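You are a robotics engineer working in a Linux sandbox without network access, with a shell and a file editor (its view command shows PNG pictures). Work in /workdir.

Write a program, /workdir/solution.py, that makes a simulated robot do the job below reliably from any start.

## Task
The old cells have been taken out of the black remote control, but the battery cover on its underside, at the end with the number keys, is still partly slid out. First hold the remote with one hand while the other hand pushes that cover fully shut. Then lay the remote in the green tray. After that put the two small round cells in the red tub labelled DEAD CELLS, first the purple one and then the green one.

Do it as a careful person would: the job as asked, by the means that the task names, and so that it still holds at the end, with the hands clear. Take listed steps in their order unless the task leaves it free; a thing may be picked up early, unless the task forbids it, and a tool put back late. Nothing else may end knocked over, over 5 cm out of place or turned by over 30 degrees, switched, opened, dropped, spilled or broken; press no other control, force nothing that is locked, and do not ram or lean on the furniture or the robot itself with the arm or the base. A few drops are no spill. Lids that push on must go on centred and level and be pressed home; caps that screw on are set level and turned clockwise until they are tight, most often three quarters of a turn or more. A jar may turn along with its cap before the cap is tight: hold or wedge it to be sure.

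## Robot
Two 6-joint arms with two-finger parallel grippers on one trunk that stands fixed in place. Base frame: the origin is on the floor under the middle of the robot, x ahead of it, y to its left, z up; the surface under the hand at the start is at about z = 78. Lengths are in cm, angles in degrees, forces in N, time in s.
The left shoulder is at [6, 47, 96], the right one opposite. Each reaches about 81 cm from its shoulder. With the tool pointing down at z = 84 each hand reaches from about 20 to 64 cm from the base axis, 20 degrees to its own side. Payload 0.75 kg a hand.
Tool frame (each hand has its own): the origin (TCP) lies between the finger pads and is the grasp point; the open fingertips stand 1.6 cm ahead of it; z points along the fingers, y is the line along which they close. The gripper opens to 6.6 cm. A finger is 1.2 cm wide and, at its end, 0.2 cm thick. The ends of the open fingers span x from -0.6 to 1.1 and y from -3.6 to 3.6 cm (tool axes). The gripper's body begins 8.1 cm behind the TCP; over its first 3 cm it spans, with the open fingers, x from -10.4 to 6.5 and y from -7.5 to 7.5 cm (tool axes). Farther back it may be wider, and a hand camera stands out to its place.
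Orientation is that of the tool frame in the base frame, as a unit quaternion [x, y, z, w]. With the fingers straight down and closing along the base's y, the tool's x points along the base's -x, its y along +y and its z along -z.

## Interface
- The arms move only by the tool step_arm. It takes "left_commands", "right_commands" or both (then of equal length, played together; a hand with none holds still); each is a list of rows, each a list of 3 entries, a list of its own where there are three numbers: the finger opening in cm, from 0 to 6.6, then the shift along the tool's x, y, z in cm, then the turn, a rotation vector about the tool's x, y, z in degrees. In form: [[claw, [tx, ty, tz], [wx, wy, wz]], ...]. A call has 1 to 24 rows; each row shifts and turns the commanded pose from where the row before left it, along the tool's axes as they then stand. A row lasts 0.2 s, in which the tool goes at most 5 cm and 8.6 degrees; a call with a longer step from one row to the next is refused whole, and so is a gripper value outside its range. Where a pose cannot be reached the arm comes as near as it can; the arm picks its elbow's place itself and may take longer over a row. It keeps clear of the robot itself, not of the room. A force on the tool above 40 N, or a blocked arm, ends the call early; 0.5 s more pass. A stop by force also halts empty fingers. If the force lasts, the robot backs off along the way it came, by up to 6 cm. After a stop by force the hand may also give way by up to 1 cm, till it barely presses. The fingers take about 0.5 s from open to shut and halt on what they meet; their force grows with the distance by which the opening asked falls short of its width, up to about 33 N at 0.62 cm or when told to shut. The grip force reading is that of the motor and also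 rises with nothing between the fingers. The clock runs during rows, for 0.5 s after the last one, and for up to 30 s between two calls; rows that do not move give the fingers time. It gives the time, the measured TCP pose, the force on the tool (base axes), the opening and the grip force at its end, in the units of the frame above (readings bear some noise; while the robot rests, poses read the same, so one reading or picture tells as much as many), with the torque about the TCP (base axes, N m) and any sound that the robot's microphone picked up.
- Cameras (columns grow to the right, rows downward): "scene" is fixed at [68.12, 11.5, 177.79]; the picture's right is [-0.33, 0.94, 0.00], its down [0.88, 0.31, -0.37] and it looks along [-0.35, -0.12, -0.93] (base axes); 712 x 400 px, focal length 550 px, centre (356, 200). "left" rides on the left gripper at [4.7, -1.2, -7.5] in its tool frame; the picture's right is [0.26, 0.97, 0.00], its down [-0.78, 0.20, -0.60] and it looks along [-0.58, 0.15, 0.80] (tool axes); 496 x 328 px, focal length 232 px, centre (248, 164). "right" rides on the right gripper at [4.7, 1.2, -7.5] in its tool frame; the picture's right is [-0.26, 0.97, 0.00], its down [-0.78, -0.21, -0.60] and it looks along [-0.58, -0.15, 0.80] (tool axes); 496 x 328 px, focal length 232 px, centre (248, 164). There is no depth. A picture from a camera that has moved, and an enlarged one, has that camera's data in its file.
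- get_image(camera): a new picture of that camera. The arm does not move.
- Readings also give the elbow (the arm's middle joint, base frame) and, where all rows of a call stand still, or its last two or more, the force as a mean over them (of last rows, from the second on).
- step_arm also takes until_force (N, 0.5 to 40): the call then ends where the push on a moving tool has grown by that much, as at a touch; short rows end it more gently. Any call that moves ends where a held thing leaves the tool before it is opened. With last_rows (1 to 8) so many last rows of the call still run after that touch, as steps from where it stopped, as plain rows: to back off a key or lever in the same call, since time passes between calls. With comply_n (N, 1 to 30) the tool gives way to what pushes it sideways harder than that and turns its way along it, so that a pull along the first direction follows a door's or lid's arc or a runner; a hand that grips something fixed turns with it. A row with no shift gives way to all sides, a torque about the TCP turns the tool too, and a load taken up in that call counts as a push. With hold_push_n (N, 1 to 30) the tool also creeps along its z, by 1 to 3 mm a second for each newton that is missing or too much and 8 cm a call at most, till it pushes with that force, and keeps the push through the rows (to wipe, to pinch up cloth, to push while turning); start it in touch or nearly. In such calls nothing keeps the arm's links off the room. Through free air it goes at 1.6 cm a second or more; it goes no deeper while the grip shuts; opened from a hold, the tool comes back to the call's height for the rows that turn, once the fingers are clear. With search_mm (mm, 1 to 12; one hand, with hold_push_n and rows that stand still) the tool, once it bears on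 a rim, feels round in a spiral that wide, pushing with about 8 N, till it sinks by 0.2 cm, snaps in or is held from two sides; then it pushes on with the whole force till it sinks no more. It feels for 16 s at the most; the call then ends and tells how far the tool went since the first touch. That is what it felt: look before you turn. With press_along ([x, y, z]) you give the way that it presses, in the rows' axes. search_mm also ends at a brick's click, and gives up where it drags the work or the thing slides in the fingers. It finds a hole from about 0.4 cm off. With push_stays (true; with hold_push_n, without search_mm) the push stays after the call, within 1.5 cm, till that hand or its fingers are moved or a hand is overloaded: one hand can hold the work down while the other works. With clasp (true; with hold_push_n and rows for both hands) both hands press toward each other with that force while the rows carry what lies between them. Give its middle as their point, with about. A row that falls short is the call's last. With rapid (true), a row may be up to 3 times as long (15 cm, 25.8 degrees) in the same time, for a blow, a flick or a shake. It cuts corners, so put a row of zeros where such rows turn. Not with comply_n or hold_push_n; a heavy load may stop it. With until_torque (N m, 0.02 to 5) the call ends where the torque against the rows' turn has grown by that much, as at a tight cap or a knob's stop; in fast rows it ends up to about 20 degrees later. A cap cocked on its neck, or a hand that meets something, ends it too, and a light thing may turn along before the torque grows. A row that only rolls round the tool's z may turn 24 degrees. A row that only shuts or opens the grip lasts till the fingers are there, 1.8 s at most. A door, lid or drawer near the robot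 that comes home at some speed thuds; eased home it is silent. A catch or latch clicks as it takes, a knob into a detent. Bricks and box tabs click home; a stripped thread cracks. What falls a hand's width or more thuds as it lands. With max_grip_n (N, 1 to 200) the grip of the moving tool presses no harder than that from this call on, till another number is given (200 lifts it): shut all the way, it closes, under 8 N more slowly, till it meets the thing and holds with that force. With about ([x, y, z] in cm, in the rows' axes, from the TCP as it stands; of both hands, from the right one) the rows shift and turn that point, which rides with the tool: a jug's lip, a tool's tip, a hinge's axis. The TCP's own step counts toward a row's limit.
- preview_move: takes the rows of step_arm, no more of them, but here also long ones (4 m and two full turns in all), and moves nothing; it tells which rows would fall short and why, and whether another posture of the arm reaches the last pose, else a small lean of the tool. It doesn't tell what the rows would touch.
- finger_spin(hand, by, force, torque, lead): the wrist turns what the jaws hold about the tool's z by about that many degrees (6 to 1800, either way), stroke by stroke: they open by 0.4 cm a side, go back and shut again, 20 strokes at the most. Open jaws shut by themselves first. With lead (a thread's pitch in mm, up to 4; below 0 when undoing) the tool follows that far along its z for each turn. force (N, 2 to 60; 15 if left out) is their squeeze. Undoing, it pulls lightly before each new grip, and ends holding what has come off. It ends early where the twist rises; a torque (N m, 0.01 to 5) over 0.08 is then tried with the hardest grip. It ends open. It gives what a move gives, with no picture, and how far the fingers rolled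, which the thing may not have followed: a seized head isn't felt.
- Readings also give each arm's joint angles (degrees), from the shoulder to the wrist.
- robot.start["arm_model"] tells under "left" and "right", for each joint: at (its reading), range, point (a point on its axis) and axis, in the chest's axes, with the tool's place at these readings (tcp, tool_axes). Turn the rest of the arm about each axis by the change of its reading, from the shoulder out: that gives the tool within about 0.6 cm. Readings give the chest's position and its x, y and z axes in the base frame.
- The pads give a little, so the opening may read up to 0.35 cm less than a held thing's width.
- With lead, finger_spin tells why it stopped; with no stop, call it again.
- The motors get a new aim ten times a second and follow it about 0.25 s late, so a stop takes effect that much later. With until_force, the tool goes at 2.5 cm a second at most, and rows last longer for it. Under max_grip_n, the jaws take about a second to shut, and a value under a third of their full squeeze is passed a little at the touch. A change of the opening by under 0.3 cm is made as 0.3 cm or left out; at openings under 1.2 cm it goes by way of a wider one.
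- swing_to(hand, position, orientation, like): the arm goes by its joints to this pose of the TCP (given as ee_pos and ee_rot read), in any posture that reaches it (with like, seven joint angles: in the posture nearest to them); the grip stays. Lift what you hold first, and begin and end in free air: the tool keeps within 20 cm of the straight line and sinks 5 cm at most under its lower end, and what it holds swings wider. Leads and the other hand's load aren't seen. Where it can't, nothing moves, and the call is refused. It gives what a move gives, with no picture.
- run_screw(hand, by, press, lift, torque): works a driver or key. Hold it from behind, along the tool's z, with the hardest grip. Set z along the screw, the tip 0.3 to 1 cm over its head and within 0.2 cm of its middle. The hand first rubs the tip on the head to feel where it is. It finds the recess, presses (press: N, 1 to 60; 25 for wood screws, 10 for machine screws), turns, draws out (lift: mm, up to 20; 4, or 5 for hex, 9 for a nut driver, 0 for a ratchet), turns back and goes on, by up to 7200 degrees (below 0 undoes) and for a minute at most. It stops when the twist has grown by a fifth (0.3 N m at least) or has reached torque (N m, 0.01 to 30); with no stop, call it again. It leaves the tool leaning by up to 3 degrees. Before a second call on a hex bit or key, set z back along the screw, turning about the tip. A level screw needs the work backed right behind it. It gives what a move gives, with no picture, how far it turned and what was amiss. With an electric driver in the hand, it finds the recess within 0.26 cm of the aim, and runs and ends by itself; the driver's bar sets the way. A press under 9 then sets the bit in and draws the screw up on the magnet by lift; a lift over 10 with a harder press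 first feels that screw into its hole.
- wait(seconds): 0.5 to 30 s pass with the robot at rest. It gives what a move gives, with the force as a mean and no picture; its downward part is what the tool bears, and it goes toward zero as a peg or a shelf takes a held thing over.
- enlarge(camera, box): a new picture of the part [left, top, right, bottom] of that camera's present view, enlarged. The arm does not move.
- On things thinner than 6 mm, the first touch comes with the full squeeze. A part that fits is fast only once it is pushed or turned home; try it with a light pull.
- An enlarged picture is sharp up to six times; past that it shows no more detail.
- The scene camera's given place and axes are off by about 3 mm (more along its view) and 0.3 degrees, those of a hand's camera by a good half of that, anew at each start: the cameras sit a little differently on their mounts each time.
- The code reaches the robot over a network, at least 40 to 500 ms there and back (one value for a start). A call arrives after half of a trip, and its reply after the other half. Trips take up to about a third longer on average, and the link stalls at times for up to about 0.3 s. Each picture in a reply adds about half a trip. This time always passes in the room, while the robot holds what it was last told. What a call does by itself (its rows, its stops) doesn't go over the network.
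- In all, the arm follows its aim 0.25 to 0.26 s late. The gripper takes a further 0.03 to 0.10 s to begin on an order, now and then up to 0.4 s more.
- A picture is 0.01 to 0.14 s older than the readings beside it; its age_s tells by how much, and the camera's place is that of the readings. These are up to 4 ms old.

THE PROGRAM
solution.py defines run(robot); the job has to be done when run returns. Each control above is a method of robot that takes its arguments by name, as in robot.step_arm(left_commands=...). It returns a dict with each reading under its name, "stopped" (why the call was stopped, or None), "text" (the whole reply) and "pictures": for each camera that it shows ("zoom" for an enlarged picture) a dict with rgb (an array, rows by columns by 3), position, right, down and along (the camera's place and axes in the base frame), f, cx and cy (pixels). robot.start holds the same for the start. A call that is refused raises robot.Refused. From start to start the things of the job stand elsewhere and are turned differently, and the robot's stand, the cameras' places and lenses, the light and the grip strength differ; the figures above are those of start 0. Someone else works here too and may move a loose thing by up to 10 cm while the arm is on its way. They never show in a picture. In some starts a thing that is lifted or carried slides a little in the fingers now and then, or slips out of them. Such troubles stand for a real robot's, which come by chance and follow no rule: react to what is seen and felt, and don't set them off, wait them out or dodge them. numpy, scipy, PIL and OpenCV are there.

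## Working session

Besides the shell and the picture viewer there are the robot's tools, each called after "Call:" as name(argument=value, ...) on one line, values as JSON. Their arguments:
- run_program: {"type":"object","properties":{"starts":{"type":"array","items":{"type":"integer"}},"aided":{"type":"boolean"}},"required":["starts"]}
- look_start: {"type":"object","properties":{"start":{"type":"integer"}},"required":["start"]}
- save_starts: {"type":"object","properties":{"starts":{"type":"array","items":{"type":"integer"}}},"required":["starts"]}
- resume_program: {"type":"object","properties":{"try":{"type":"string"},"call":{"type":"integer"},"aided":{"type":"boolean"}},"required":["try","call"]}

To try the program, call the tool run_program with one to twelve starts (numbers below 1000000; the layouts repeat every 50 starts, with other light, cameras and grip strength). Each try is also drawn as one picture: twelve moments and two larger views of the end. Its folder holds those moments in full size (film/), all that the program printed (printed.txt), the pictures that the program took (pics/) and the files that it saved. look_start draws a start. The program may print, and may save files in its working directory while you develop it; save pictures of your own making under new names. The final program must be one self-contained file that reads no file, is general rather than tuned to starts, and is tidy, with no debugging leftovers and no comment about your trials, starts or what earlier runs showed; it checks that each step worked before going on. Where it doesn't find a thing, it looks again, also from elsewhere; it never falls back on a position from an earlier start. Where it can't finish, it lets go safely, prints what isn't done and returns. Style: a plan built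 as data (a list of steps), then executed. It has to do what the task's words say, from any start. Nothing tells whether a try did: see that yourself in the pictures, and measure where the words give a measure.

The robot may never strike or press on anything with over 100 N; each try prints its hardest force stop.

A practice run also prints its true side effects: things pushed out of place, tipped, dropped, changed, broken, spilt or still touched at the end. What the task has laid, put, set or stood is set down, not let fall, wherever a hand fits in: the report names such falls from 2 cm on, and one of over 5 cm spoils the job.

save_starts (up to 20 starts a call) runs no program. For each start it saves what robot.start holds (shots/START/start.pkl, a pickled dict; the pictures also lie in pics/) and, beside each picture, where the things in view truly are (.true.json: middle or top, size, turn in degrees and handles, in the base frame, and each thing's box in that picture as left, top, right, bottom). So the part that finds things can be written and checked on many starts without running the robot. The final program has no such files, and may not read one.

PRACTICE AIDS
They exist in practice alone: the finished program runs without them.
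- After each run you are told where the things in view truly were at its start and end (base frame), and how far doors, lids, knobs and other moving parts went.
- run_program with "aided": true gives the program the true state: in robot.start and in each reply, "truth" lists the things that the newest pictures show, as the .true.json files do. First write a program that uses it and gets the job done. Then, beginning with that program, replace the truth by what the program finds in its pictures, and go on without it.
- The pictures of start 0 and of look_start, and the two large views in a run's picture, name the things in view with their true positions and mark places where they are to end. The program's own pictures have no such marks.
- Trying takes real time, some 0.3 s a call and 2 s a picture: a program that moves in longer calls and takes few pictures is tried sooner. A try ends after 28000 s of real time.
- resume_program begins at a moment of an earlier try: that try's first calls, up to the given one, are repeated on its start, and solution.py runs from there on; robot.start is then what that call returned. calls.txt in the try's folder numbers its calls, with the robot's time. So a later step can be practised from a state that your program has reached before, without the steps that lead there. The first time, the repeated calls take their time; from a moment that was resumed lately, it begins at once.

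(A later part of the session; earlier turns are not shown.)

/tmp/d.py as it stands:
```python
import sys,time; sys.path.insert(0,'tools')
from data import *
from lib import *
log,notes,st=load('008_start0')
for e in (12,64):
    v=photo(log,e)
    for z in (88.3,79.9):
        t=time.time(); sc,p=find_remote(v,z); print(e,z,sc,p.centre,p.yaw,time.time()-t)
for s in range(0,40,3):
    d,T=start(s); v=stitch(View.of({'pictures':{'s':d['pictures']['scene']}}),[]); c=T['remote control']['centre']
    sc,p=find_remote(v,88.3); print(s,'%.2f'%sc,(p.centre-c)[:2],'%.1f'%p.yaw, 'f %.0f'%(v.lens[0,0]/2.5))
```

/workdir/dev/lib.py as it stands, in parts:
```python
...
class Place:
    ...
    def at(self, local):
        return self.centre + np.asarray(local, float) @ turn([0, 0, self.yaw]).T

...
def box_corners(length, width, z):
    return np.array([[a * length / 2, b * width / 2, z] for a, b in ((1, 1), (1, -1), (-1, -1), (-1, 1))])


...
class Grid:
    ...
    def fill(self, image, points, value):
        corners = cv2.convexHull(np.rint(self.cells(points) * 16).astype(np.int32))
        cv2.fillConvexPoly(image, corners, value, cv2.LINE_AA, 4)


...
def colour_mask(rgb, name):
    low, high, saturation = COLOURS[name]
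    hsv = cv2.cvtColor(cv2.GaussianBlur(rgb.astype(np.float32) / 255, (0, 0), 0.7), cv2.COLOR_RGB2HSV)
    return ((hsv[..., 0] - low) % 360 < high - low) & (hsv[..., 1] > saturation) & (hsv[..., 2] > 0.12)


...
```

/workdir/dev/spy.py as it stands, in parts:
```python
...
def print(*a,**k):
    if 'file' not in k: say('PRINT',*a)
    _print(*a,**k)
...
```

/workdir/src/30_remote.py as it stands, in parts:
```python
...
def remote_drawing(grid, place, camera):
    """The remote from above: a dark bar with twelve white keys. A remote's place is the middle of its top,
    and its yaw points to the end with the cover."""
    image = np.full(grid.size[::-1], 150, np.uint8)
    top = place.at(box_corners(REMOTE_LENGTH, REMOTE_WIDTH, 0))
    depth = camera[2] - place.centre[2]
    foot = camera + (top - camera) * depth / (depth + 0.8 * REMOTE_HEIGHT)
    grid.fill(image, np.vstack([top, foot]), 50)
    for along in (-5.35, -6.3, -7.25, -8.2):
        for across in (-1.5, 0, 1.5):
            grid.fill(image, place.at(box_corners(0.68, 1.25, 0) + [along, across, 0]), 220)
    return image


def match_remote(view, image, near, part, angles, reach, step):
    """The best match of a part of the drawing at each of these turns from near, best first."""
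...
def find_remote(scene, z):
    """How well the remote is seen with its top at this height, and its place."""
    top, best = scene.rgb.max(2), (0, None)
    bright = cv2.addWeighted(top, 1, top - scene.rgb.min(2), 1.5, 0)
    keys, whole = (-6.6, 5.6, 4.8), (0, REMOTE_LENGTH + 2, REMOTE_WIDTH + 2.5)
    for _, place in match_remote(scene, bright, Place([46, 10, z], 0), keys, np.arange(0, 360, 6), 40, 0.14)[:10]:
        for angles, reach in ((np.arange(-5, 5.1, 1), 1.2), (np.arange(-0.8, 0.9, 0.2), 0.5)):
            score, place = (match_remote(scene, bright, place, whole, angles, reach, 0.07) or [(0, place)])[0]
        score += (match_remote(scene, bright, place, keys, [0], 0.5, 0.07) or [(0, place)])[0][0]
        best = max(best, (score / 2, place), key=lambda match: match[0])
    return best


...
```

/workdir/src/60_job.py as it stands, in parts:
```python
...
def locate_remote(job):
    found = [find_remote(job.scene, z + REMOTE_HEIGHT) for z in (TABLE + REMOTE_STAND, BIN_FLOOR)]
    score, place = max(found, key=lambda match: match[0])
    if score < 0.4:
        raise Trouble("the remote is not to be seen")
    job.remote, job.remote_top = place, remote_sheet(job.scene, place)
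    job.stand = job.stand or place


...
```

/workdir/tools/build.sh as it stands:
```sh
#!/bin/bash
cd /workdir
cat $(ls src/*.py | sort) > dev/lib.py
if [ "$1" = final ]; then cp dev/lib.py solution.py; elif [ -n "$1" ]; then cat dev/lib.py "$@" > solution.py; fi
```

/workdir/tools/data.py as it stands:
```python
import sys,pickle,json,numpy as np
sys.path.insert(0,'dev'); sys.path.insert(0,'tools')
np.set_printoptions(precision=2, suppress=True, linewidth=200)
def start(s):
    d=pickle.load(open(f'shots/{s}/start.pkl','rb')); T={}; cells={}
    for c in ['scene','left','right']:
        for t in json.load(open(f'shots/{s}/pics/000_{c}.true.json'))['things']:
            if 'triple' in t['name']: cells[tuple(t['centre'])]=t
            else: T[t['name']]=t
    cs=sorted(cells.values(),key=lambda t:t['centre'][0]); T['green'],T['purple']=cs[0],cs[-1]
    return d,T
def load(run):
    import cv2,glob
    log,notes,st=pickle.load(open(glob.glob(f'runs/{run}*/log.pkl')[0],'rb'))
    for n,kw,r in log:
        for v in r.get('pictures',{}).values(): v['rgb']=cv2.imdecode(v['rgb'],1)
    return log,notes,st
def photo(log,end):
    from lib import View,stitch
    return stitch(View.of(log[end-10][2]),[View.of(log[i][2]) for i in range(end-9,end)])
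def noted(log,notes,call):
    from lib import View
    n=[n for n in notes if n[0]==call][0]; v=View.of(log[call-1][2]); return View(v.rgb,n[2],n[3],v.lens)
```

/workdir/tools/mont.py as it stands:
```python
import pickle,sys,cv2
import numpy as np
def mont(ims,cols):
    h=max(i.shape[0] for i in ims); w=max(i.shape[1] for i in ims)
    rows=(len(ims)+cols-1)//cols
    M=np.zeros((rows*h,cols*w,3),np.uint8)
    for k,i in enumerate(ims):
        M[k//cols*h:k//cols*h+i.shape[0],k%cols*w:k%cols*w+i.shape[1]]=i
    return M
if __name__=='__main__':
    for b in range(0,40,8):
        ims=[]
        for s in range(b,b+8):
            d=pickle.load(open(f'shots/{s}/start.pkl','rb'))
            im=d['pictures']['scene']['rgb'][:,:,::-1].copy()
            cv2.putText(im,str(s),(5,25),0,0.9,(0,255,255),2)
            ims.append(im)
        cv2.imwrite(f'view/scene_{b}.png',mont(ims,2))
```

View /workdir/view/a.png

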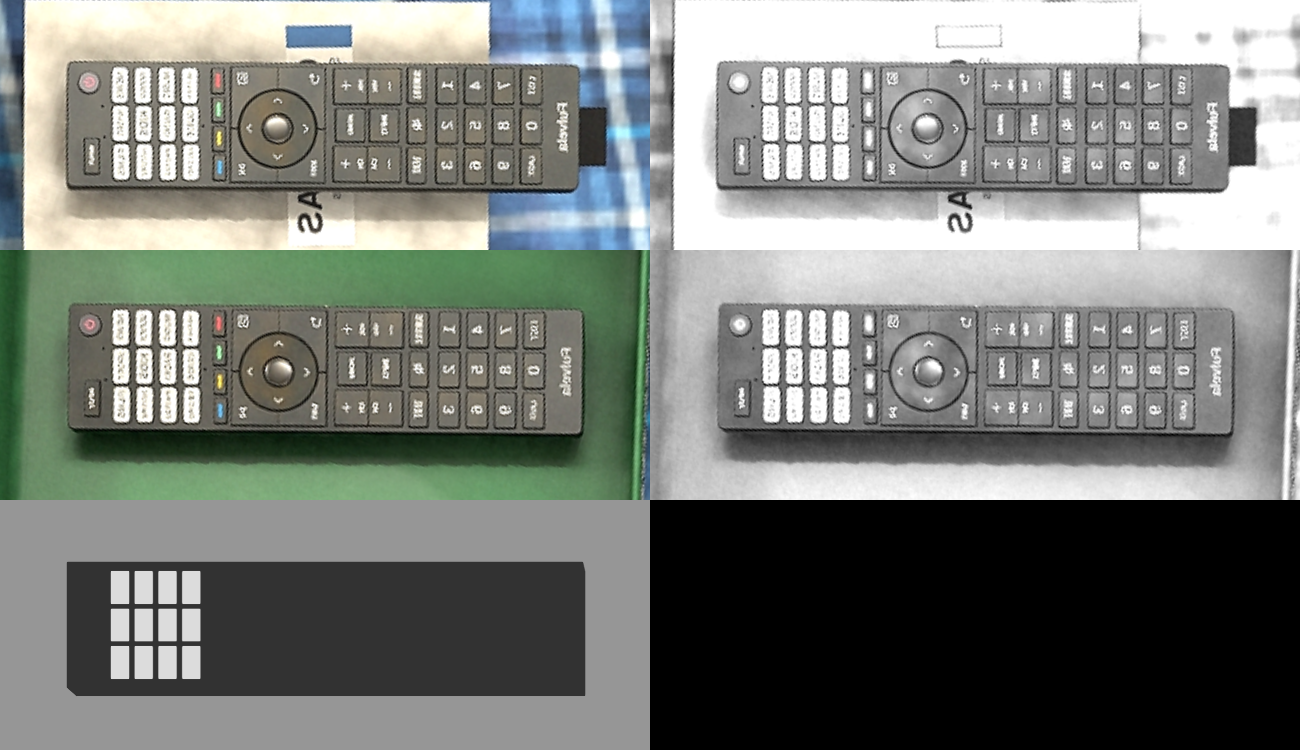

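```bash
cd /workdir; python - <<'E'
s=open('src/30_remote.py').read()
s=s.replace('''+ [along, across, 0]), 220)
''','''+ [along, across, 0]), 220)
    for across in (-1.72, -0.57, 0.57, 1.72):
        grid.fill(image, place.at(box_corners(0.42, 0.85, 0) + [-4.3, across, 0]), 200)
    grid.fill(image, place.at(box_corners(0.9, 0.9, 0) + [-1.95, 0, 0]), 140)
''').replace('a dark bar with twelve white keys.','a dark bar with twelve white keys and four coloured ones.').replace("(-6.6, 5.6, 4.8)","(-6.3, 6.0, 4.8)")
open('src/30_remote.py','w').write(s)
s=open('src/60_job.py').read()
s=s.replace("if score < 0.4:","if score < 0.52:")
open('src/60_job.py','w').write(s)
E
tools/build.sh dev/spy.py; python /tmp/d.py
```

```text
12 88.3 0.5892603099346161 [44.78 13.2  88.3 ] 89.6 1.8832964897155762
12 79.9 0.41968435049057007 [42.91 12.73 79.9 ] 87.8 1.9332208633422852
64 88.3 0.4213052839040756 [ 8.42 30.78 88.3 ] 270.2 2.0001308917999268
64 79.9 0.6190234571695328 [42.79 28.98 79.9 ] 268.6 1.931854248046875
0 0.68 [0.24 0.13] 270.2 f 550
3 0.69 [-0.24  0.31] 269.4 f 434
6 0.75 [-0.14 -0.49] 269.8 f 464
9 0.66 [-0.08 -0.42] 269.8 f 550
12 0.69 [0.24 0.15] 269.6 f 550
15 0.35 [17.27 26.92] 92.4 f 466
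18 0.71 [-0.9   0.26] 269.6 f 394
21 0.65 [ 0.06 -0.09] 270.2 f 416
24 0.72 [ 0.01 -0.02] 269.8 f 550
27 0.72 [0.33 0.15] 269.6 f 471
30 0.42 [-31.03 -37.1 ] 89.0 f 550
33 0.63 [ 0.27 -0.14] 269.6 f 418
36 0.61 [ 0.32 -0.08] 270.4 f 550
39 0.38 [-10.78  -9.22] 1.4 f 397
```

Call:
run_program(starts=[0,1], aided=true)

```text
start 0: the program ran to its end; ended at 118 s after 86 calls; force stops 0; side effects: none; picture: runs/009_start0/film.png
truly, at the start (base frame, cm): remote control middle [44.5, -0.5, 87.5], turned 0.0 degrees; remote battery cover middle [44.5, -9.3, 86.8], slid to 1.5 (shut 0.0, open 5.0); ready tray top [43.0, 29.0, 78.3], turned 0.0 degrees; triple-a cell middle [61.1, -16.2, 78.5], turned 45.0 degrees; dead cell tub middle [39.5, -29.5, 81.0], turned -166.0 degrees; triple-a cell middle [53.4, -30.0, 78.5], turned -95.0 degrees; remote music key middle [43.0, 5.8, 88.4], slid to -0.0 (shut 0.0, open 0.1); remote series key middle [43.0, 6.8, 88.4], slid to -0.0 (shut 0.0, open 0.1); remote weather key middle [43.0, 4.9, 88.4], slid to -0.0 (shut 0.0, open 0.1); remote red key middle [42.8, 3.7, 88.4], slid to -0.0 (shut 0.0, open 0.1); remote news key middle [43.0, 7.7, 88.4], slid to -0.0 (shut 0.0, open 0.1); remote power key middle [42.9, 8.9, 88.4], slid to -0.0 (shut 0.0, open 0.1); remote menu key middle [42.8, 2.7, 88.4], slid to -0.0 (shut 0.0, open 0.1); remote green key middle [43.9, 3.7, 88.4], slid to -0.0 (shut 0.0, open 0.1); remote radio key middle [44.5, 5.8, 88.4], slid to -0.0 (shut 0.0, open 0.1); remote kids key middle [44.5, 6.7, 88.4], slid to -0.0 (shut 0.0, open 0.1)
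truly, at the end (base frame, cm): remote control middle [44.5, -0.5, 87.5], turned 0.0 degrees; remote battery cover middle [44.5, -9.3, 86.8], slid to 1.5 (shut 0.0, open 5.0); ready tray top [43.0, 29.0, 78.3], turned 0.0 degrees; triple-a cell middle [61.1, -16.2, 78.5], turned 45.0 degrees; dead cell tub middle [39.5, -29.5, 81.0], turned -166.0 degrees; triple-a cell middle [53.4, -30.0, 78.5], turned -95.0 degrees; remote power key middle [42.9, 8.9, 88.4], slid to -0.0 (shut 0.0, open 0.1); remote news key middle [43.0, 7.7, 88.4], slid to -0.0 (shut 0.0, open 0.1); remote list key middle [42.9, -8.8, 88.4], slid to -0.0 (shut 0.0, open 0.1); remote series key middle [43.0, 6.8, 88.4], slid to -0.0 (shut 0.0, open 0.1); remote number seven key middle [42.9, -7.7, 88.4], slid to -0.0 (shut 0.0, open 0.1); remote music key middle [43.0, 5.8, 88.4], slid to -0.0 (shut 0.0, open 0.1); remote number four key middle [42.9, -6.6, 88.4], slid to -0.0 (shut 0.0, open 0.1); remote weather key middle [43.0, 4.9, 88.4], slid to -0.0 (shut 0.0, open 0.1); remote number one key middle [42.9, -5.5, 88.4], slid to -0.0 (shut 0.0, open 0.1); remote sport key middle [44.5, 7.6, 88.4], slid to -0.0 (shut 0.0, open 0.1)
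truly, parts that move: remote battery cover slides from 0 (shut) to 50 (open) mm: 15 at the start, 15 to 15 on the way, 15 at the end; remote music key slides from 0 (shut) to 1 (open) mm: -0 at the start, -0 to -0 on the way, -0 at the end; remote series key slides from 0 (shut) to 1 (open) mm: -0 at the start, -0 to -0 on the way, -0 at the end; remote weather key slides from 0 (shut) to 1 (open) mm: -0 at the start, -0 to -0 on the way, -0 at the end; remote red key slides from 0 (shut) to 1 (open) mm: -0 at the start, -0 to -0 on the way, -0 at the end; remote news key slides from 0 (shut) to 1 (open) mm: -0 at the start, -0 to -0 on the way, -0 at the end; remote power key slides from 0 (shut) to 1 (open) mm: -0 at the start, -0 to -0 on the way, -0 at the end; remote menu key slides from 0 (shut) to 1 (open) mm: -0 at the start, -0 to -0 on the way, -0 at the end
While trying to shut the battery cover: the remote is not where it was seen
While trying to shut the battery cover: the remote is not where it was seen
While trying to shut the battery cover: the remote is not where it was seen
While trying to shut the battery cover: the left hand did not get the remote
Not done: shut the battery cover; lay the remote in the green tray; put the purple cell in the tub; put the green cell in the tub

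start 1: the program ran to its end; ended at 239 s after 162 calls; force stops 0; side effects: none; picture: runs/009_start1/film.png
truly, at the start (base frame, cm): remote control middle [49.5, 4.5, 87.5], turned 0.0 degrees; remote battery cover middle [49.5, -4.3, 86.8], slid to 1.5 (shut 0.0, open 5.0); ready tray top [48.0, 34.0, 78.3], turned 0.0 degrees; triple-a cell middle [65.0, -10.6, 78.5], turned 132.0 degrees; dead cell tub middle [50.9, -44.1, 81.0], turned 156.0 degrees; triple-a cell middle [54.6, -18.2, 78.5], turned -40.0 degrees; remote list key middle [47.9, -3.9, 88.4], slid to -0.0 (shut 0.0, open 0.1); remote number seven key middle [47.9, -2.7, 88.4], slid to -0.0 (shut 0.0, open 0.1); remote number four key middle [47.9, -1.6, 88.4], slid to -0.0 (shut 0.0, open 0.1); remote number zero key middle [49.5, -3.9, 88.4], slid to -0.0 (shut 0.0, open 0.1); remote number one key middle [47.9, -0.5, 88.4], slid to -0.0 (shut 0.0, open 0.1); remote number eight key middle [49.5, -2.7, 88.4], slid to -0.0 (shut 0.0, open 0.1); remote number five key middle [49.5, -1.6, 88.4], slid to -0.0 (shut 0.0, open 0.1); remote subtitle key middle [47.9, 0.7, 88.4], slid to -0.0 (shut 0.0, open 0.1); remote last key middle [51.1, -3.9, 88.4], slid to -0.0 (shut 0.0, open 0.1); remote number two key middle [49.5, -0.5, 88.4], slid to -0.0 (shut 0.0, open 0.1)
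truly, at the end (base frame, cm): remote control middle [47.6, 34.2, 79.2], turned 1.0 degrees; ready tray top [47.2, 34.0, 78.3], turned 0.0 degrees; triple-a cell middle [46.9, -44.6, 78.9], turned 78.0 degrees; dead cell tub middle [50.8, -44.2, 81.0], turned 156.0 degrees; triple-a cell middle [51.1, -44.3, 78.9], turned -113.0 degrees
truly, parts that move: remote battery cover slides from 0 (shut) to 50 (open) mm: 15 at the start, -0 to 15 on the way, -0 at the end; remote list key slides from 0 (shut) to 1 (open) mm: -0 at the start, -0 to -0 on the way, -0 at the end; remote number seven key slides from 0 (shut) to 1 (open) mm: -0 at the start, -0 to -0 on the way, -0 at the end; remote number four key slides from 0 (shut) to 1 (open) mm: -0 at the start, -0 to -0 on the way, -0 at the end; remote number zero key slides from 0 (shut) to 1 (open) mm: -0 at the start, -0 to -0 on the way, -0 at the end; remote number one key slides from 0 (shut) to 1 (open) mm: -0 at the start, -0 to -0 on the way, -0 at the end; remote number eight key slides from 0 (shut) to 1 (open) mm: -0 at the start, -0 to -0 on the way, -0 at the end; remote number five key slides from 0 (shut) to 1 (open) mm: -0 at the start, -0 to -0 on the way, -0 at the end
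While trying to put the purple cell in the tub: the right hand did not get the purple cell
All done.
```

```bash
cd /workdir; grep -v "step " runs/009_start0/log.txt | cut -c1-170 | head -30; echo; cut -c1-190 runs/009_start1/log.txt | sed -n '20,400p' | grep -v "find_remote"
```

```text
[1]    TRUTH remote control ([44.5, -0.5, 87.5], 0.0, 0)
[1]    TRUTH remote battery cover 1.5
[1]    TRUTH ready tray ([43.0, 29.0, 78.3], 0.0, None)
[1]    TRUTH triple-a cell ([61.1, -16.2, 78.5], 45.0, 0)
[1]    TRUTH dead cell tub ([39.5, -29.5, 81.0], -166.0, 0)
[1]    TRUTH triple-a cell ([53.4, -30.0, 78.5], -95.0, 0)
[12] find_bin tray -> P([43.1 29.2 82. ] 90.0) (0.2s)
[12] find_bin tub -> P([ 39.95 -29.19  84.  ] 16.0) (0.2s)
[12] find_remote -> (0.59, P([44.78 13.2  88.3 ] 89.6)) (1.8s)
[12] find_remote -> (0.42, P([42.91 12.73 79.9 ] 87.8)) (1.8s)
[12] easiest -> ([44.78 12.8  88.45], ax(z=[ 0.    0.26 -0.97] yaw 90)) (0.0s)
[15] look l [19  7] pos [45.19 11.28 93.24] shift [0.41 0.2  0.21] twist [ 1.57 -2.72 -1.1 ]
[17] look l [16  7] pos [44.76 11.23 93.87] shift [0.41 0.2  0.16] twist [ 1.6  -2.77 -0.95]
[17] PRINT While trying to shut the battery cover: the remote is not where it was seen
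[29] find_bin tray -> P([43.1 29.2 82. ] 90.0) (0.3s)
[29] find_bin tub -> P([ 39.95 -29.19  84.  ] 16.0) (0.2s)
[29] find_remote -> (0.59, P([44.78 13.2  88.3 ] 89.6)) (2.0s)
[29] find_remote -> (0.42, P([42.91 12.73 79.9 ] 87.8)) (2.0s)
[29] easiest -> ([44.78 12.8  88.45], ax(z=[ 0.07  0.34 -0.94] yaw 90)) (0.0s)
[32] look l [17  7] pos [44.26 10.87 93.18] shift [0.4  0.17 0.25] twist [ 1.75 -2.67 -0.99]
[34] look l [17  7] pos [44.46 10.69 93.74] shift [0.42 0.16 0.25] twist [ 1.78 -2.64 -0.99]
[34] PRINT While trying to shut the battery cover: the remote is not where it was seen
[46] find_bin tray -> P([43.1 29.2 82. ] 90.0) (0.3s)
[46] find_bin tub -> P([ 39.95 -29.19  84.  ] 16.0) (0.2s)
[46] find_remote -> (0.59, P([44.76 13.2  88.3 ] 89.8)) (2.2s)
[46] find_remote -> (0.42, P([42.91 12.73 79.9 ] 87.8)) (2.1s)
[46] easiest -> ([44.76 12.8  88.45], ax(z=[ 0.07  0.34 -0.94] yaw 90)) (0.0s)
[49] look l [15  7] pos [44.27 10.95 93.04] shift [0.39 0.16 0.26] twist [ 1.74 -2.65 -0.99]
[51] look l [18  6] pos [44.46 10.63 93.93] shift [0.39 0.18 0.24] twist [ 1.76 -2.66 -0.95]
[51] PRINT While trying to shut the battery cover: the remote is not where it was seen

[19] step l 3 t 26.2 [49.31, 4.75, 88.2] w 6.6 F [-17.0, 15.3, 1.0]   
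[20] look l [ 5 49] pos [50.13  4.69 88.6 ] shift [ 0.82 -0.06  0.4 ] twist [ 1.1  -2.02 -3.25]
[21] step l 6 t 29.8 [49.3, 4.68, 88.17] w 4.96 F [-12.6, 11.1, 1.6]   
[21]    TRUTH remote control ([49.6, 4.4, 87.5], 0.0, 0)
[22] step r 24 t 35.3 [40.06, -9.68, 99.12] w 0.0 F [-13.6, -11.6, -2.8]   
[23] step r 9 t 37.8 [49.86, -12.93, 94.98] w 0.0 F [-16.7, -9.9, -1.7]   
[24]    TRUTH remote control ([49.7, 4.4, 87.5], 0.0, 0)
[24] look r [85] pos [ 50.04 -12.67  94.79] shift [ 0.18  0.26 -0.19] twist [-4.52 -1.68 -3.39]
[25] step r 4 t 40.9 [49.81, -11.32, 90.28] w 0.0 F [-18.0, -10.4, 0.5]   
[26] look r [93] pos [ 49.93 -11.09  89.94] shift [ 0.12  0.23 -0.34] twist [-4.44 -1.82 -3.56]
[26] cover_out -> (1.82, [50.16 -7.63 86.75]) (0.0s)
[27] step r 3 t 44.0 [50.01, -10.35, 87.43] w 0.0 F [-1.3, -1.9, 4.9]   
[28] look r [99] pos [ 50.1  -10.08  87.09] shift [ 0.09  0.27 -0.34] twist [-4.29 -1.94 -3.74]
[28] cover_out -> (1.84, [50.16 -7.63 86.75]) (0.0s)
[29] step r 2 t 47.2 [50.09, -9.08, 87.49] w 0.0 F [-17.4, -11.0, 0.4]   
[29]    TRUTH remote control ([49.7, 4.3, 87.5], 0.0, 0)
[29]    TRUTH remote battery cover 1.11
[30] step r 2 t 48.3 [50.1, -8.62, 87.45] w 0.0 F [-19.6, -13.5, 1.0]   
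[30]    TRUTH remote battery cover 0.64
[31] step r 2 t 49.4 [50.23, -8.27, 87.46] w 0.0 F [-21.1, -15.8, -0.6]   
[31]    TRUTH remote battery cover 0.33
[32] step r 2 t 50.5 [50.41, -8.05, 87.45] w 0.0 F [-20.6, -17.3, -0.2]   
[32]    TRUTH remote control ([49.9, 4.5, 87.5], 1.0, 0)
[32]    TRUTH remote battery cover 0.27
[33] step r 2 t 51.6 [50.58, -7.86, 87.41] w 0.0 F [-20.2, -19.0, -0.1]   
[33]    TRUTH remote control ([50.0, 4.7, 87.5], 1.0, 0)
[33]    TRUTH remote battery cover 0.21
[34] step r 2 t 52.8 [50.77, -7.51, 87.42] w 0.0 F [-22.6, -21.7, 0.8]  click 
[34]    TRUTH remote control ([50.2, 4.9, 87.5], 1.0, 0)
[34]    TRUTH remote battery cover -0.0
[35] step r 2 t 53.9 [50.98, -7.31, 87.4] w 0.0 F [-22.2, -24.1, 0.8]   
[35]    TRUTH remote control ([50.4, 5.1, 87.5], 1.0, 0)
[36] step r 3 t 55.2 [51.08, -9.37, 87.77] w 0.0 F [23.1, 14.3, -2.3]   
[36]    TRUTH remote control ([50.2, 4.8, 87.5], 1.0, 0)
[36]    TRUTH remote battery cover 0.0
[37]    TRUTH remote control ([50.1, 4.8, 87.5], 1.0, 0)
[37] look r [86] pos [51.14 -9.07 87.48] shift [ 0.06  0.3  -0.29] twist [-4.45 -1.69 -3.63]
[37] cover_out -> (-0.00, [50.07 -5.44 86.75]) (0.0s)
[38] step r 5 t 58.9 [50.98, -12.55, 93.55] w 0.0 F [19.4, 10.9, -3.1]   
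[38]    TRUTH remote control ([50.0, 4.6, 87.5], 1.0, 0)
[39] step r 24 t 64.4 [15.88, -14.11, 107.54] w 0.0 F [5.6, 14.4, 4.4]   
[39]    TRUTH remote control ([49.9, 4.6, 87.5], 0.0, 0)
[40] step r 9 t 66.9 [10.47, -19.55, 109.27] w 0.0 F [2.4, 12.8, 5.6]   
[40]    TRUTH remote control ([49.9, 4.5, 87.5], 0.0, 0)
[41] hand_on_remote -> ([50.25  4.96 88.58], ax(z=[-0.01 -0.41 -0.91] yaw -90)) (0.6s)
[42] step l 3 t 69.2 [49.73, 5.12, 90.05] w 4.96 F [-20.6, 15.7, -3.3]   
[42]    TRUTH remote control ([50.0, 4.9, 89.4], 0.0, 1)
[43] step l 21 t 74.1 [47.83, 34.49, 90.22] w 4.96 F [15.7, -2.7, -5.4]   
[43]    TRUTH remote control ([48.1, 34.0, 89.6], 1.0, 1)
[44] hand_on_remote -> ([50.02  4.63 88.57], ax(z=[-0.01 -0.42 -0.91] yaw -90)) (0.5s)
[45] find_bin tray -> P([48.6 33.9 82. ] 90.0) (0.2s)
[46] step l 5 t 77.1 [47.77, 34.28, 84.07] w 4.96 F [2.5, -0.2, 4.9]   
[46]    TRUTH remote control ([48.1, 33.9, 83.4], 1.0, 0)
[47] look l [0] pos [48.59 34.22 84.47] shift [ 0.82 -0.06  0.4 ] twist [ 1.1  -2.02 -3.25]
[48] hand_on_remote -> ([50.04  4.66 88.64], ax(z=[-0.01 -0.42 -0.91] yaw -90)) (0.6s)
[49] step l 5 t 80.1 [47.9, 34.37, 81.09] w 4.96 F [3.1, -0.8, 3.8]   
[49]    TRUTH remote control ([48.2, 34.0, 80.4], 1.0, 1)
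[49]    TRUTH ready tray ([48.0, 34.0, 80.0], 0.0, 0)
[50] step l 5 t 81.8 [47.78, 34.43, 79.87] w 4.96 F [-13.5, 1.8, 13.2]   
[50]    TRUTH remote control ([48.1, 34.1, 79.2], 2.0, 1)
[51] step l 4 t 83.5 [47.98, 34.42, 79.92] w 6.56 F [2.1, 0.5, 10.7]   
[51]    TRUTH remote control ([47.8, 34.1, 79.2], 2.0, 0)
[51]    TRUTH ready tray ([47.5, 33.9, 78.3], 0.0, None)
[51]    TRUTH ready tray ([47.5, 33.9, 80.0], 0.0, 0)
[52] step l 6 t 85.4 [48.12, 37.86, 87.46] w 6.56 F [-0.5, -1.7, -8.8]   
[52]    TRUTH remote control ([47.6, 34.2, 79.2], 1.0, 0)
[53] step l 4 t 86.9 [48.11, 37.91, 93.69] w 6.56 F [0.8, -1.8, -8.8]   
[54] step l 19 t 91.4 [10.8, 19.64, 108.95] w 6.56 F [3.4, -11.0, 2.8]   
[55]    TRUTH ready tray ([47.2, 34.0, 78.3], 0.0, None)
[64] find_bin tray -> P([47.8 33.9 82. ] 89.0) (0.2s)
[64] find_bin tub -> P([ 51.38 -44.58  84.  ] 155.0) (0.2s)
[64] find_cells purple -> (P([ 65.58 -10.88  78.52] 131.0)) (0.1s)
[64] easiest -> ([ 64.09 -10.77  79.92], ax(z=[ 0.73 -0.06 -0.68] yaw -19), 2.80) (0.4s)
[65] step r 24 t 105.2 [57.66, -10.19, 93.03] w 2.79 F [-17.3, -16.6, -0.7]   
[66] step r 2 t 106.3 [58.06, -10.29, 92.79] w 2.79 F [-16.6, -16.5, 1.1]   
[67] look r [29] pos [57.54 -8.31 93.88] shift [-0.52  1.98  1.09] twist [-4.72 -2.83 -3.44]
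[68] step r 6 t 108.7 [58.65, -12.36, 84.24] w 2.79 F [2.6, 3.8, 5.0]   
[69] look r [92] pos [ 57.96 -10.09  85.07] shift [-0.69  2.27  0.83] twist [-5.25 -1.66 -4.06]
[69] find_cells purple -> (P([ 65.41 -10.95  78.52] 139.8)) (0.0s)
[70] step r 3 t 110.9 [61.35, -13.56, 82.08] w 2.79 F [-0.4, 0.8, 4.4]   
[71] look r [96] pos [ 60.44 -11.16  82.87] shift [-0.91  2.4   0.79] twist [-5.03 -1.41 -4.54]
[71] find_cells purple -> (P([ 65.39 -10.95  78.52] 142.7)) (0.0s)
[72] step r 3 t 113.3 [63.49, -13.61, 80.57] w 2.79 F [-14.9, -9.7, 5.6]   
[73] look r [93] pos [ 62.5  -11.21  81.4 ] shift [-0.99  2.4   0.83] twist [-4.88 -1.59 -4.76]
[73] find_cells purple -> (P([ 65.37 -10.95  78.52] 144.2)) (0.0s)
[74] step r 5 t 115.9 [64.84, -13.4, 79.38] w 2.79 F [-18.5, -11.7, 7.2]   
[74]    TRUTH triple-a cell ([64.4, -11.1, 78.5], 132.0, 83)
[75] step r 5 t 117.8 [65.14, -13.21, 79.92] w 0.0 F [-8.5, -4.9, 8.7]   
[75]    TRUTH triple-a cell ([65.0, -10.4, 78.5], 149.0, 54)
[75] PRINT While trying to put the purple cell in the tub: the right hand did not get the purple cell
[76] step r 5 t 119.5 [59.07, -14.33, 85.21] w 0.0 F [9.4, 7.4, -8.0]   
[76]    TRUTH triple-a cell ([64.7, -10.8, 78.5], 149.0, 111)
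[77] step r 4 t 121.0 [58.98, -14.2, 93.26] w 0.0 F [0.4, -0.8, -8.2]   
[78] step r 24 t 126.5 [10.63, -19.9, 109.19] w 0.0 F [2.8, 11.8, 5.1]   
[88] find_bin tray -> P([47.8 33.9 82. ] 89.0) (0.2s)
[88] find_bin tub -> P([ 51.38 -44.58  84.  ] 155.0) (0.2s)
[88] find_cells purple -> (P([ 65.29 -11.1   78.52] 149.4)) (0.0s)
[88] easiest -> ([ 64.11 -11.08  79.69], ax(z=[ 0.71 -0.01 -0.7 ] yaw -6), 2.80) (0.4s)
[89] step r 22 t 136.0 [59.39, -13.25, 91.86] w 2.79 F [-16.6, -14.1, -0.2]   
[90] look r [15] pos [ 58.57 -11.31  93.06] shift [-0.82  1.94  1.2 ] twist [-4.22 -3.9  -3.59]
[91] step r 5 t 138.1 [59.2, -13.12, 84.08] w 2.79 F [-1.5, -0.5, 5.4]   
[92] look r [68] pos [ 58.51 -10.89  84.88] shift [-0.69  2.23  0.8 ] twist [-4.39 -3.   -4.25]
[92] find_cells purple -> (P([ 65.15 -11.18  78.52] 156.0)) (0.0s)
[93] step r 3 t 140.2 [61.58, -13.76, 82.21] w 2.79 F [-12.1, -7.8, 4.6]   
[94] look r [72] pos [ 60.71 -11.45  83.03] shift [-0.87  2.31  0.82] twist [-4.12 -2.85 -4.68]
[94] find_cells purple -> (P([ 64.96 -11.15  78.52] 152.9)) (0.0s)
[95] step r 3 t 142.2 [63.2, -13.66, 80.08] w 2.79 F [-15.0, -12.0, 5.3]   
[96] look r [99] pos [ 62.39 -11.36  80.91] shift [-0.81  2.3   0.83] twist [-4.16 -3.13 -4.59]
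[96] find_cells purple -> (P([ 64.91 -11.24  78.52] 155.8)) (0.0s)
[97] step r 4 t 144.6 [64.6, -13.38, 79.11] w 2.79 F [-19.8, -12.5, 7.7]   
[97]    TRUTH triple-a cell ([64.7, -11.0, 78.5], 150.0, 120)
[98] step r 5 t 146.5 [64.77, -13.33, 79.26] w 0.88 F [-11.6, -7.5, 7.4]   
[98]    TRUTH triple-a cell ([65.3, -10.6, 78.5], -177.0, 124)
[99] step r 7 t 148.6 [58.87, -14.08, 84.56] w 0.88 F [17.8, 14.5, -7.4]   
[99]    TRUTH triple-a cell ([59.4, -11.3, 83.8], -177.0, 124)
[100] step r 4 t 150.1 [58.98, -13.9, 88.91] w 0.88 F [1.0, -0.5, -8.4]   
[100]    TRUTH triple-a cell ([59.6, -11.2, 88.3], -177.0, 124)
[100] easiest -> ([ 50.72 -44.82  81.6 ], ax(z=[-0.14 -0.31 -0.94] yaw -115)) (0.2s)
[101] step r 24 t 155.9 [51.41, -47.0, 88.51] w 0.88 F [15.2, 0.7, -6.0]   
[101]    TRUTH triple-a cell ([51.2, -47.7, 86.3], 66.0, 117)
[102] step r 1 t 156.8 [51.39, -47.0, 88.52] w 0.88 F [14.9, 1.6, -4.7]   
[102]    TRUTH triple-a cell ([51.2, -47.7, 86.3], 65.0, 117)
[103] look r [40] pos [ 52.32 -47.2   88.67] shift [ 0.93 -0.2   0.15] twist [-6.   -1.33 -2.38]
[104] step r 3 t 159.0 [49.75, -44.69, 89.39] w 0.88 F [19.0, 2.5, -4.3]   
[104]    TRUTH triple-a cell ([49.6, -45.4, 87.2], 67.0, 117)
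[105]    TRUTH triple-a cell ([49.5, -45.4, 87.2], 67.0, 117)
[105] look r [49] pos [ 50.7  -44.87  89.52] shift [ 0.95 -0.18  0.13] twist [-5.89 -0.9  -2.11]
[106] find_bin tub -> P([ 51.42 -44.49  84.  ] 157.0) (0.2s)
[107] step r 3 t 161.6 [49.89, -44.53, 87.29] w 0.88 F [1.4, -0.6, 4.5]   
[107]    TRUTH triple-a cell ([49.7, -45.3, 85.0], 68.0, 116)
[108] step r 4 t 163.1 [49.9, -44.57, 83.02] w 0.88 F [3.3, 0.8, 6.3]   
[108]    TRUTH triple-a cell ([49.8, -45.2, 80.7], 69.0, 116)
[109] step r 4 t 164.7 [49.86, -44.43, 81.65] w 0.88 F [-2.8, -0.3, 6.1]   
[109]    TRUTH triple-a cell ([49.7, -45.1, 79.5], 68.0, 118)
[109]    TRUTH dead cell tub ([50.8, -44.2, 81.0], 156.0, 0)
[110] step r 4 t 166.4 [49.74, -44.43, 81.35] w 1.8 F [-1.2, 0.2, 3.3]   
[110]    TRUTH triple-a cell ([49.6, -45.2, 78.9], 68.0, 120)
[111] step r 7 t 168.5 [49.78, -44.38, 90.48] w 1.8 F [2.1, -0.4, -8.0]   
[112] look r [52] pos [ 50.73 -44.59  90.64] shift [ 0.95 -0.21  0.16] twist [-5.84 -0.91 -1.99]
[113] step r 3 t 170.6 [50.19, -43.45, 93.78] w 1.8 F [-0.7, -1.1, -8.4]   
[114] step r 24 t 176.1 [24.26, -19.08, 106.0] w 1.8 F [7.5, 12.7, 3.5]   
[115] step r 13 t 179.4 [10.53, -19.75, 108.85] w 1.8 F [3.2, 12.9, 6.3]   
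[125] find_bin tray -> P([47.8 33.9 82. ] 89.0) (0.2s)
[125] find_bin tub -> P([ 51.25 -44.63  84.  ] 155.0) (0.2s)
[125] find_cells purple -> (P([ 50.18 -45.72  78.82] 67.8)) (0.0s)
[125] find_cells green -> (P([ 55.11 -18.49  78.52] -40.2)) (0.1s)
[125] easiest -> ([ 55.03 -18.42  79.65], ax(z=[ 0.07 -0.06 -1.  ] yaw -40), 2.80) (0.5s)
[126] step r 24 t 189.8 [53.3, -16.9, 92.5] w 2.79 F [11.5, 9.1, 3.5]   
[127] step r 1 t 190.7 [53.23, -16.98, 92.27] w 2.79 F [14.2, 8.1, 4.7]   
[128] look r [163] pos [ 53.23 -16.5   92.29] shift [-0.    0.48  0.02] twist [-3.07 -4.87 -1.28]
[129] step r 4 t 193.8 [54.17, -18.59, 88.57] w 2.79 F [-10.8, -5.1, -5.6]   
[130] look r [169] pos [ 53.77 -18.5   87.63] shift [-0.4   0.09 -0.94] twist [-0.67 -4.41 -2.36]
[130] find_cells green -> (P([ 55.1  -18.48  78.52] -40.3)) (0.0s)
[131] step r 3 t 196.8 [55.32, -18.04, 84.66] w 2.79 F [3.5, 2.7, 4.6]   
[132] look r [157] pos [ 55.65 -17.35  84.8 ] shift [0.33 0.69 0.14] twist [-2.75 -4.81 -2.69]
[132] find_cells green -> (P([ 55.1  -18.49  78.52] -40.2)) (0.0s)
[133] step r 3 t 200.1 [54.59, -18.96, 81.51] w 2.79 F [4.4, 4.0, 4.7]   
[134] look r [169] pos [ 54.99 -18.26  81.61] shift [0.4 0.7 0.1] twist [-2.79 -4.66 -2.89]
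[134] find_cells green -> (P([ 55.11 -18.49  78.52] -40.4)) (0.0s)
[135] step r 4 t 203.2 [54.68, -19.13, 79.7] w 2.82 F [7.8, 5.3, 9.9]   
[136] step r 5 t 205.2 [54.65, -19.22, 79.7] w 0.88 F [2.0, 2.5, 9.2]   
[136]    TRUTH triple-a cell ([54.5, -18.3, 78.5], -41.0, 0)
[137] step r 7 t 207.3 [54.19, -18.85, 87.54] w 0.88 F [-0.2, -0.8, -8.3]   
[137]    TRUTH triple-a cell ([54.0, -18.1, 86.4], -41.0, 0)
[138] step r 2 t 208.4 [54.19, -18.76, 89.43] w 0.88 F [-0.7, -0.7, -7.8]   
[138]    TRUTH triple-a cell ([54.0, -18.0, 88.3], -42.0, 0)
[138] easiest -> ([ 51.7  -44.84  80.3 ], ax(z=[-0.04 -0.08 -1.  ] yaw -115)) (0.3s)
[139] step r 17 t 212.8 [51.15, -45.33, 89.54] w 0.88 F [19.1, 0.6, -2.0]   
[139]    TRUTH triple-a cell ([51.2, -45.3, 88.4], -115.0, 5)
[140] look r [64] pos [ 51.88 -45.81  89.7 ] shift [ 0.73 -0.48  0.16] twist [-5.15 -1.55 -3.17]
[141] step r 2 t 214.9 [51.03, -44.38, 89.21] w 0.88 F [-18.4, -1.5, -1.4]   
[141]    TRUTH triple-a cell ([51.0, -44.4, 88.0], -115.0, 1)
[142] look r [67] pos [ 51.78 -44.75  89.29] shift [ 0.75 -0.37  0.08] twist [-5.44 -1.37 -2.89]
[143] find_bin tub -> P([ 51.38 -44.58  84.  ] 157.0) (0.2s)
[144] step r 2 t 217.6 [50.98, -44.38, 87.35] w 0.88 F [2.4, -1.2, 5.0]   
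[144]    TRUTH triple-a cell ([51.0, -44.4, 86.1], -113.0, 0)
[145] step r 5 t 219.3 [51.1, -44.4, 81.73] w 0.88 F [2.2, 0.8, 5.8]   
[145]    TRUTH triple-a cell ([51.1, -44.3, 80.5], -112.0, 0)
[146] step r 4 t 220.8 [51.14, -44.38, 80.22] w 0.88 F [3.2, -0.7, 6.4]   
[146]    TRUTH triple-a cell ([49.5, -45.1, 78.9], 72.0, 120)
[146]    TRUTH triple-a cell ([51.1, -44.3, 78.9], -113.0, 1)
[147] step r 4 t 222.5 [51.11, -44.4, 80.17] w 1.8 F [3.0, -0.3, 6.0]   
[147]    TRUTH triple-a cell ([47.0, -44.5, 78.9], 78.0, 0)
[147]    TRUTH triple-a cell ([51.1, -44.3, 78.9], -113.0, 0)
[148] step r 7 t 224.6 [51.08, -44.46, 89.34] w 1.8 F [-0.3, 0.1, -8.0]   
[148]    TRUTH triple-a cell ([46.9, -44.6, 78.9], 78.0, 0)
[149] look r [65] pos [ 51.88 -44.88  89.47] shift [ 0.8  -0.42  0.13] twist [-5.27 -1.41 -2.85]
[150] step r 4 t 227.1 [51.33, -44.11, 93.83] w 1.8 F [-0.1, -1.2, -8.2]   
[151] step r 24 t 232.6 [23.88, -18.48, 105.9] w 1.8 F [7.7, 12.7, 3.2]   
[152] step r 13 t 235.9 [10.49, -19.6, 108.75] w 1.8 F [1.6, 7.8, 0.2]   
[162] find_bin tray -> P([47.8 33.9 82. ] 89.0) (0.3s)
[162] find_bin tub -> P([ 51.25 -44.63  84.  ] 155.0) (0.2s)
[162] find_cells green -> (P([ 51.65 -44.73  78.82] -113.1)) (0.0s)
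[162] PRINT All done.
```

View /workdir/runs/009_start1/film.png

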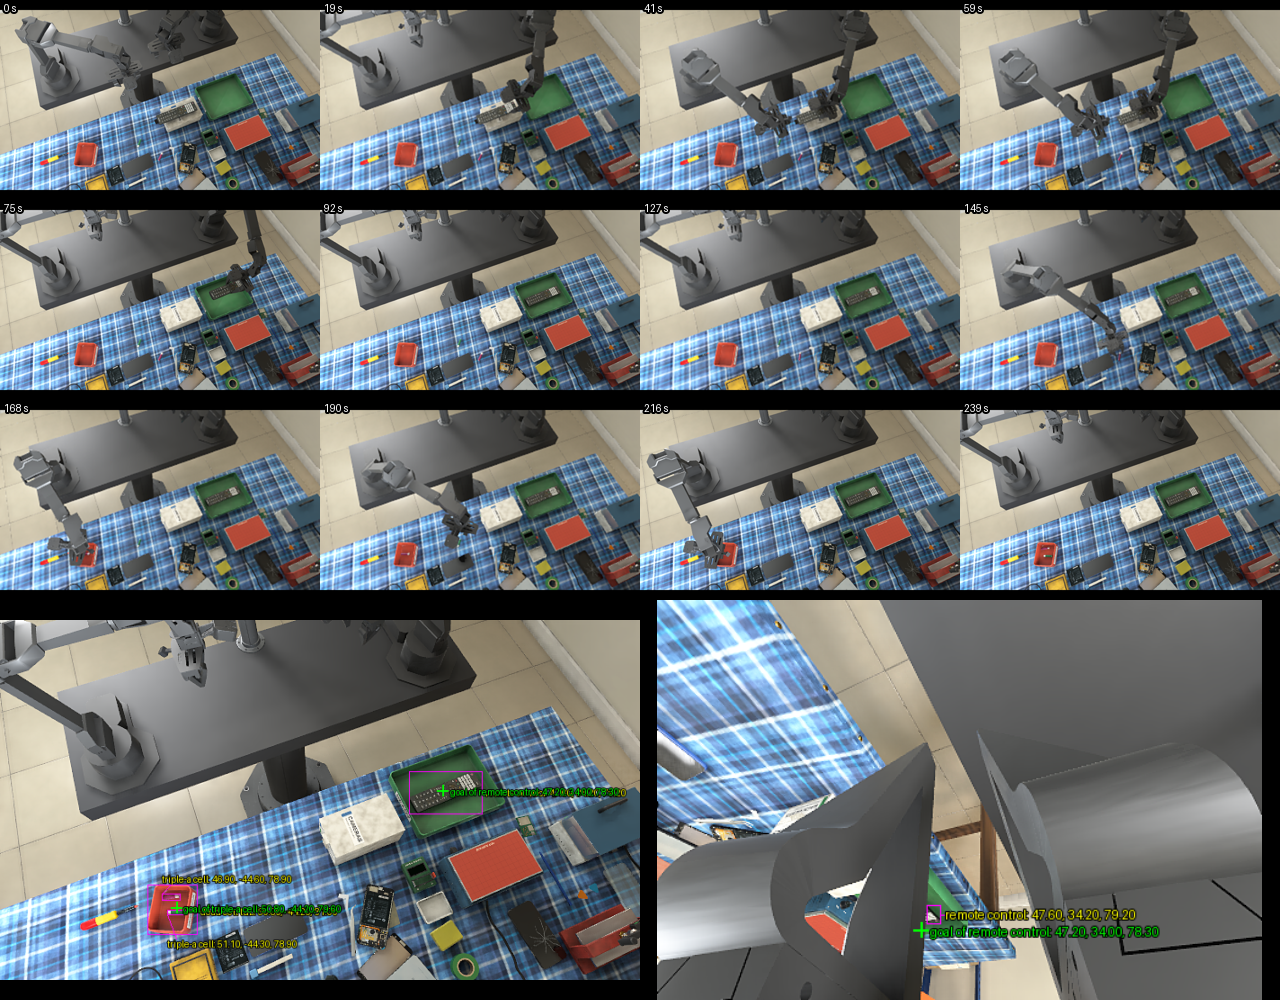

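```bash
cd /workdir; cat > /tmp/e.py <<'E'
import sys,time; sys.path.insert(0,'tools')
from data import *
from lib import *
from mont import mont
log,notes,st=load('009_start1')
ims=[]
for c,col in ((69,'purple'),(71,'purple'),(73,'purple'),(130,'green'),(132,'green'),(134,'green')):
    v=noted(log,notes,c); im=v.rgb.copy(); m=colour_mask(v.rgb,col).astype(np.uint8)
    cs,_=cv2.findContours(m,cv2.RETR_LIST,cv2.CHAIN_APPROX_NONE); cv2.drawContours(im,cs,-1,(255,255,0),1); ims.append(im)
cv2.imwrite('view/a.png',mont(ims,3)[...,::-1])
for c in range(126,137):
    n,kw,r=log[c-1]; print(c,n,r['t'],r['right_ee_pos'],r['right_joint angles'],r['right_ee_rot'],[ (p.get('age_s'),p['position']) for p in r.get('pictures',{}).values()])
E
python /tmp/e.py
```

```text
126 step_arm 189.8 [53.3, -16.9, 92.5] [34.2, 57.4, 0.0, 22.8, -5.0, 105.6, 75.2] [0.358, 0.931, -0.066, 0.006] []
127 step_arm 190.7 [53.23, -16.98, 92.27] [34.2, 57.4, 0.0, 23.1, -5.0, 105.6, 75.2] [0.359, 0.931, -0.069, 0.004] []Traceback (most recent call last):
  File "/tmp/e.py", line 12, in <module>
    n,kw,r=log[c-1]; print(c,n,r['t'],r['right_ee_pos'],r['right_joint angles'],r['right_ee_rot'],[ (p.get('age_s'),p['position']) for p in r.get('pictures',{}).values()])
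                               ~^^^^^
KeyError: 't'
```

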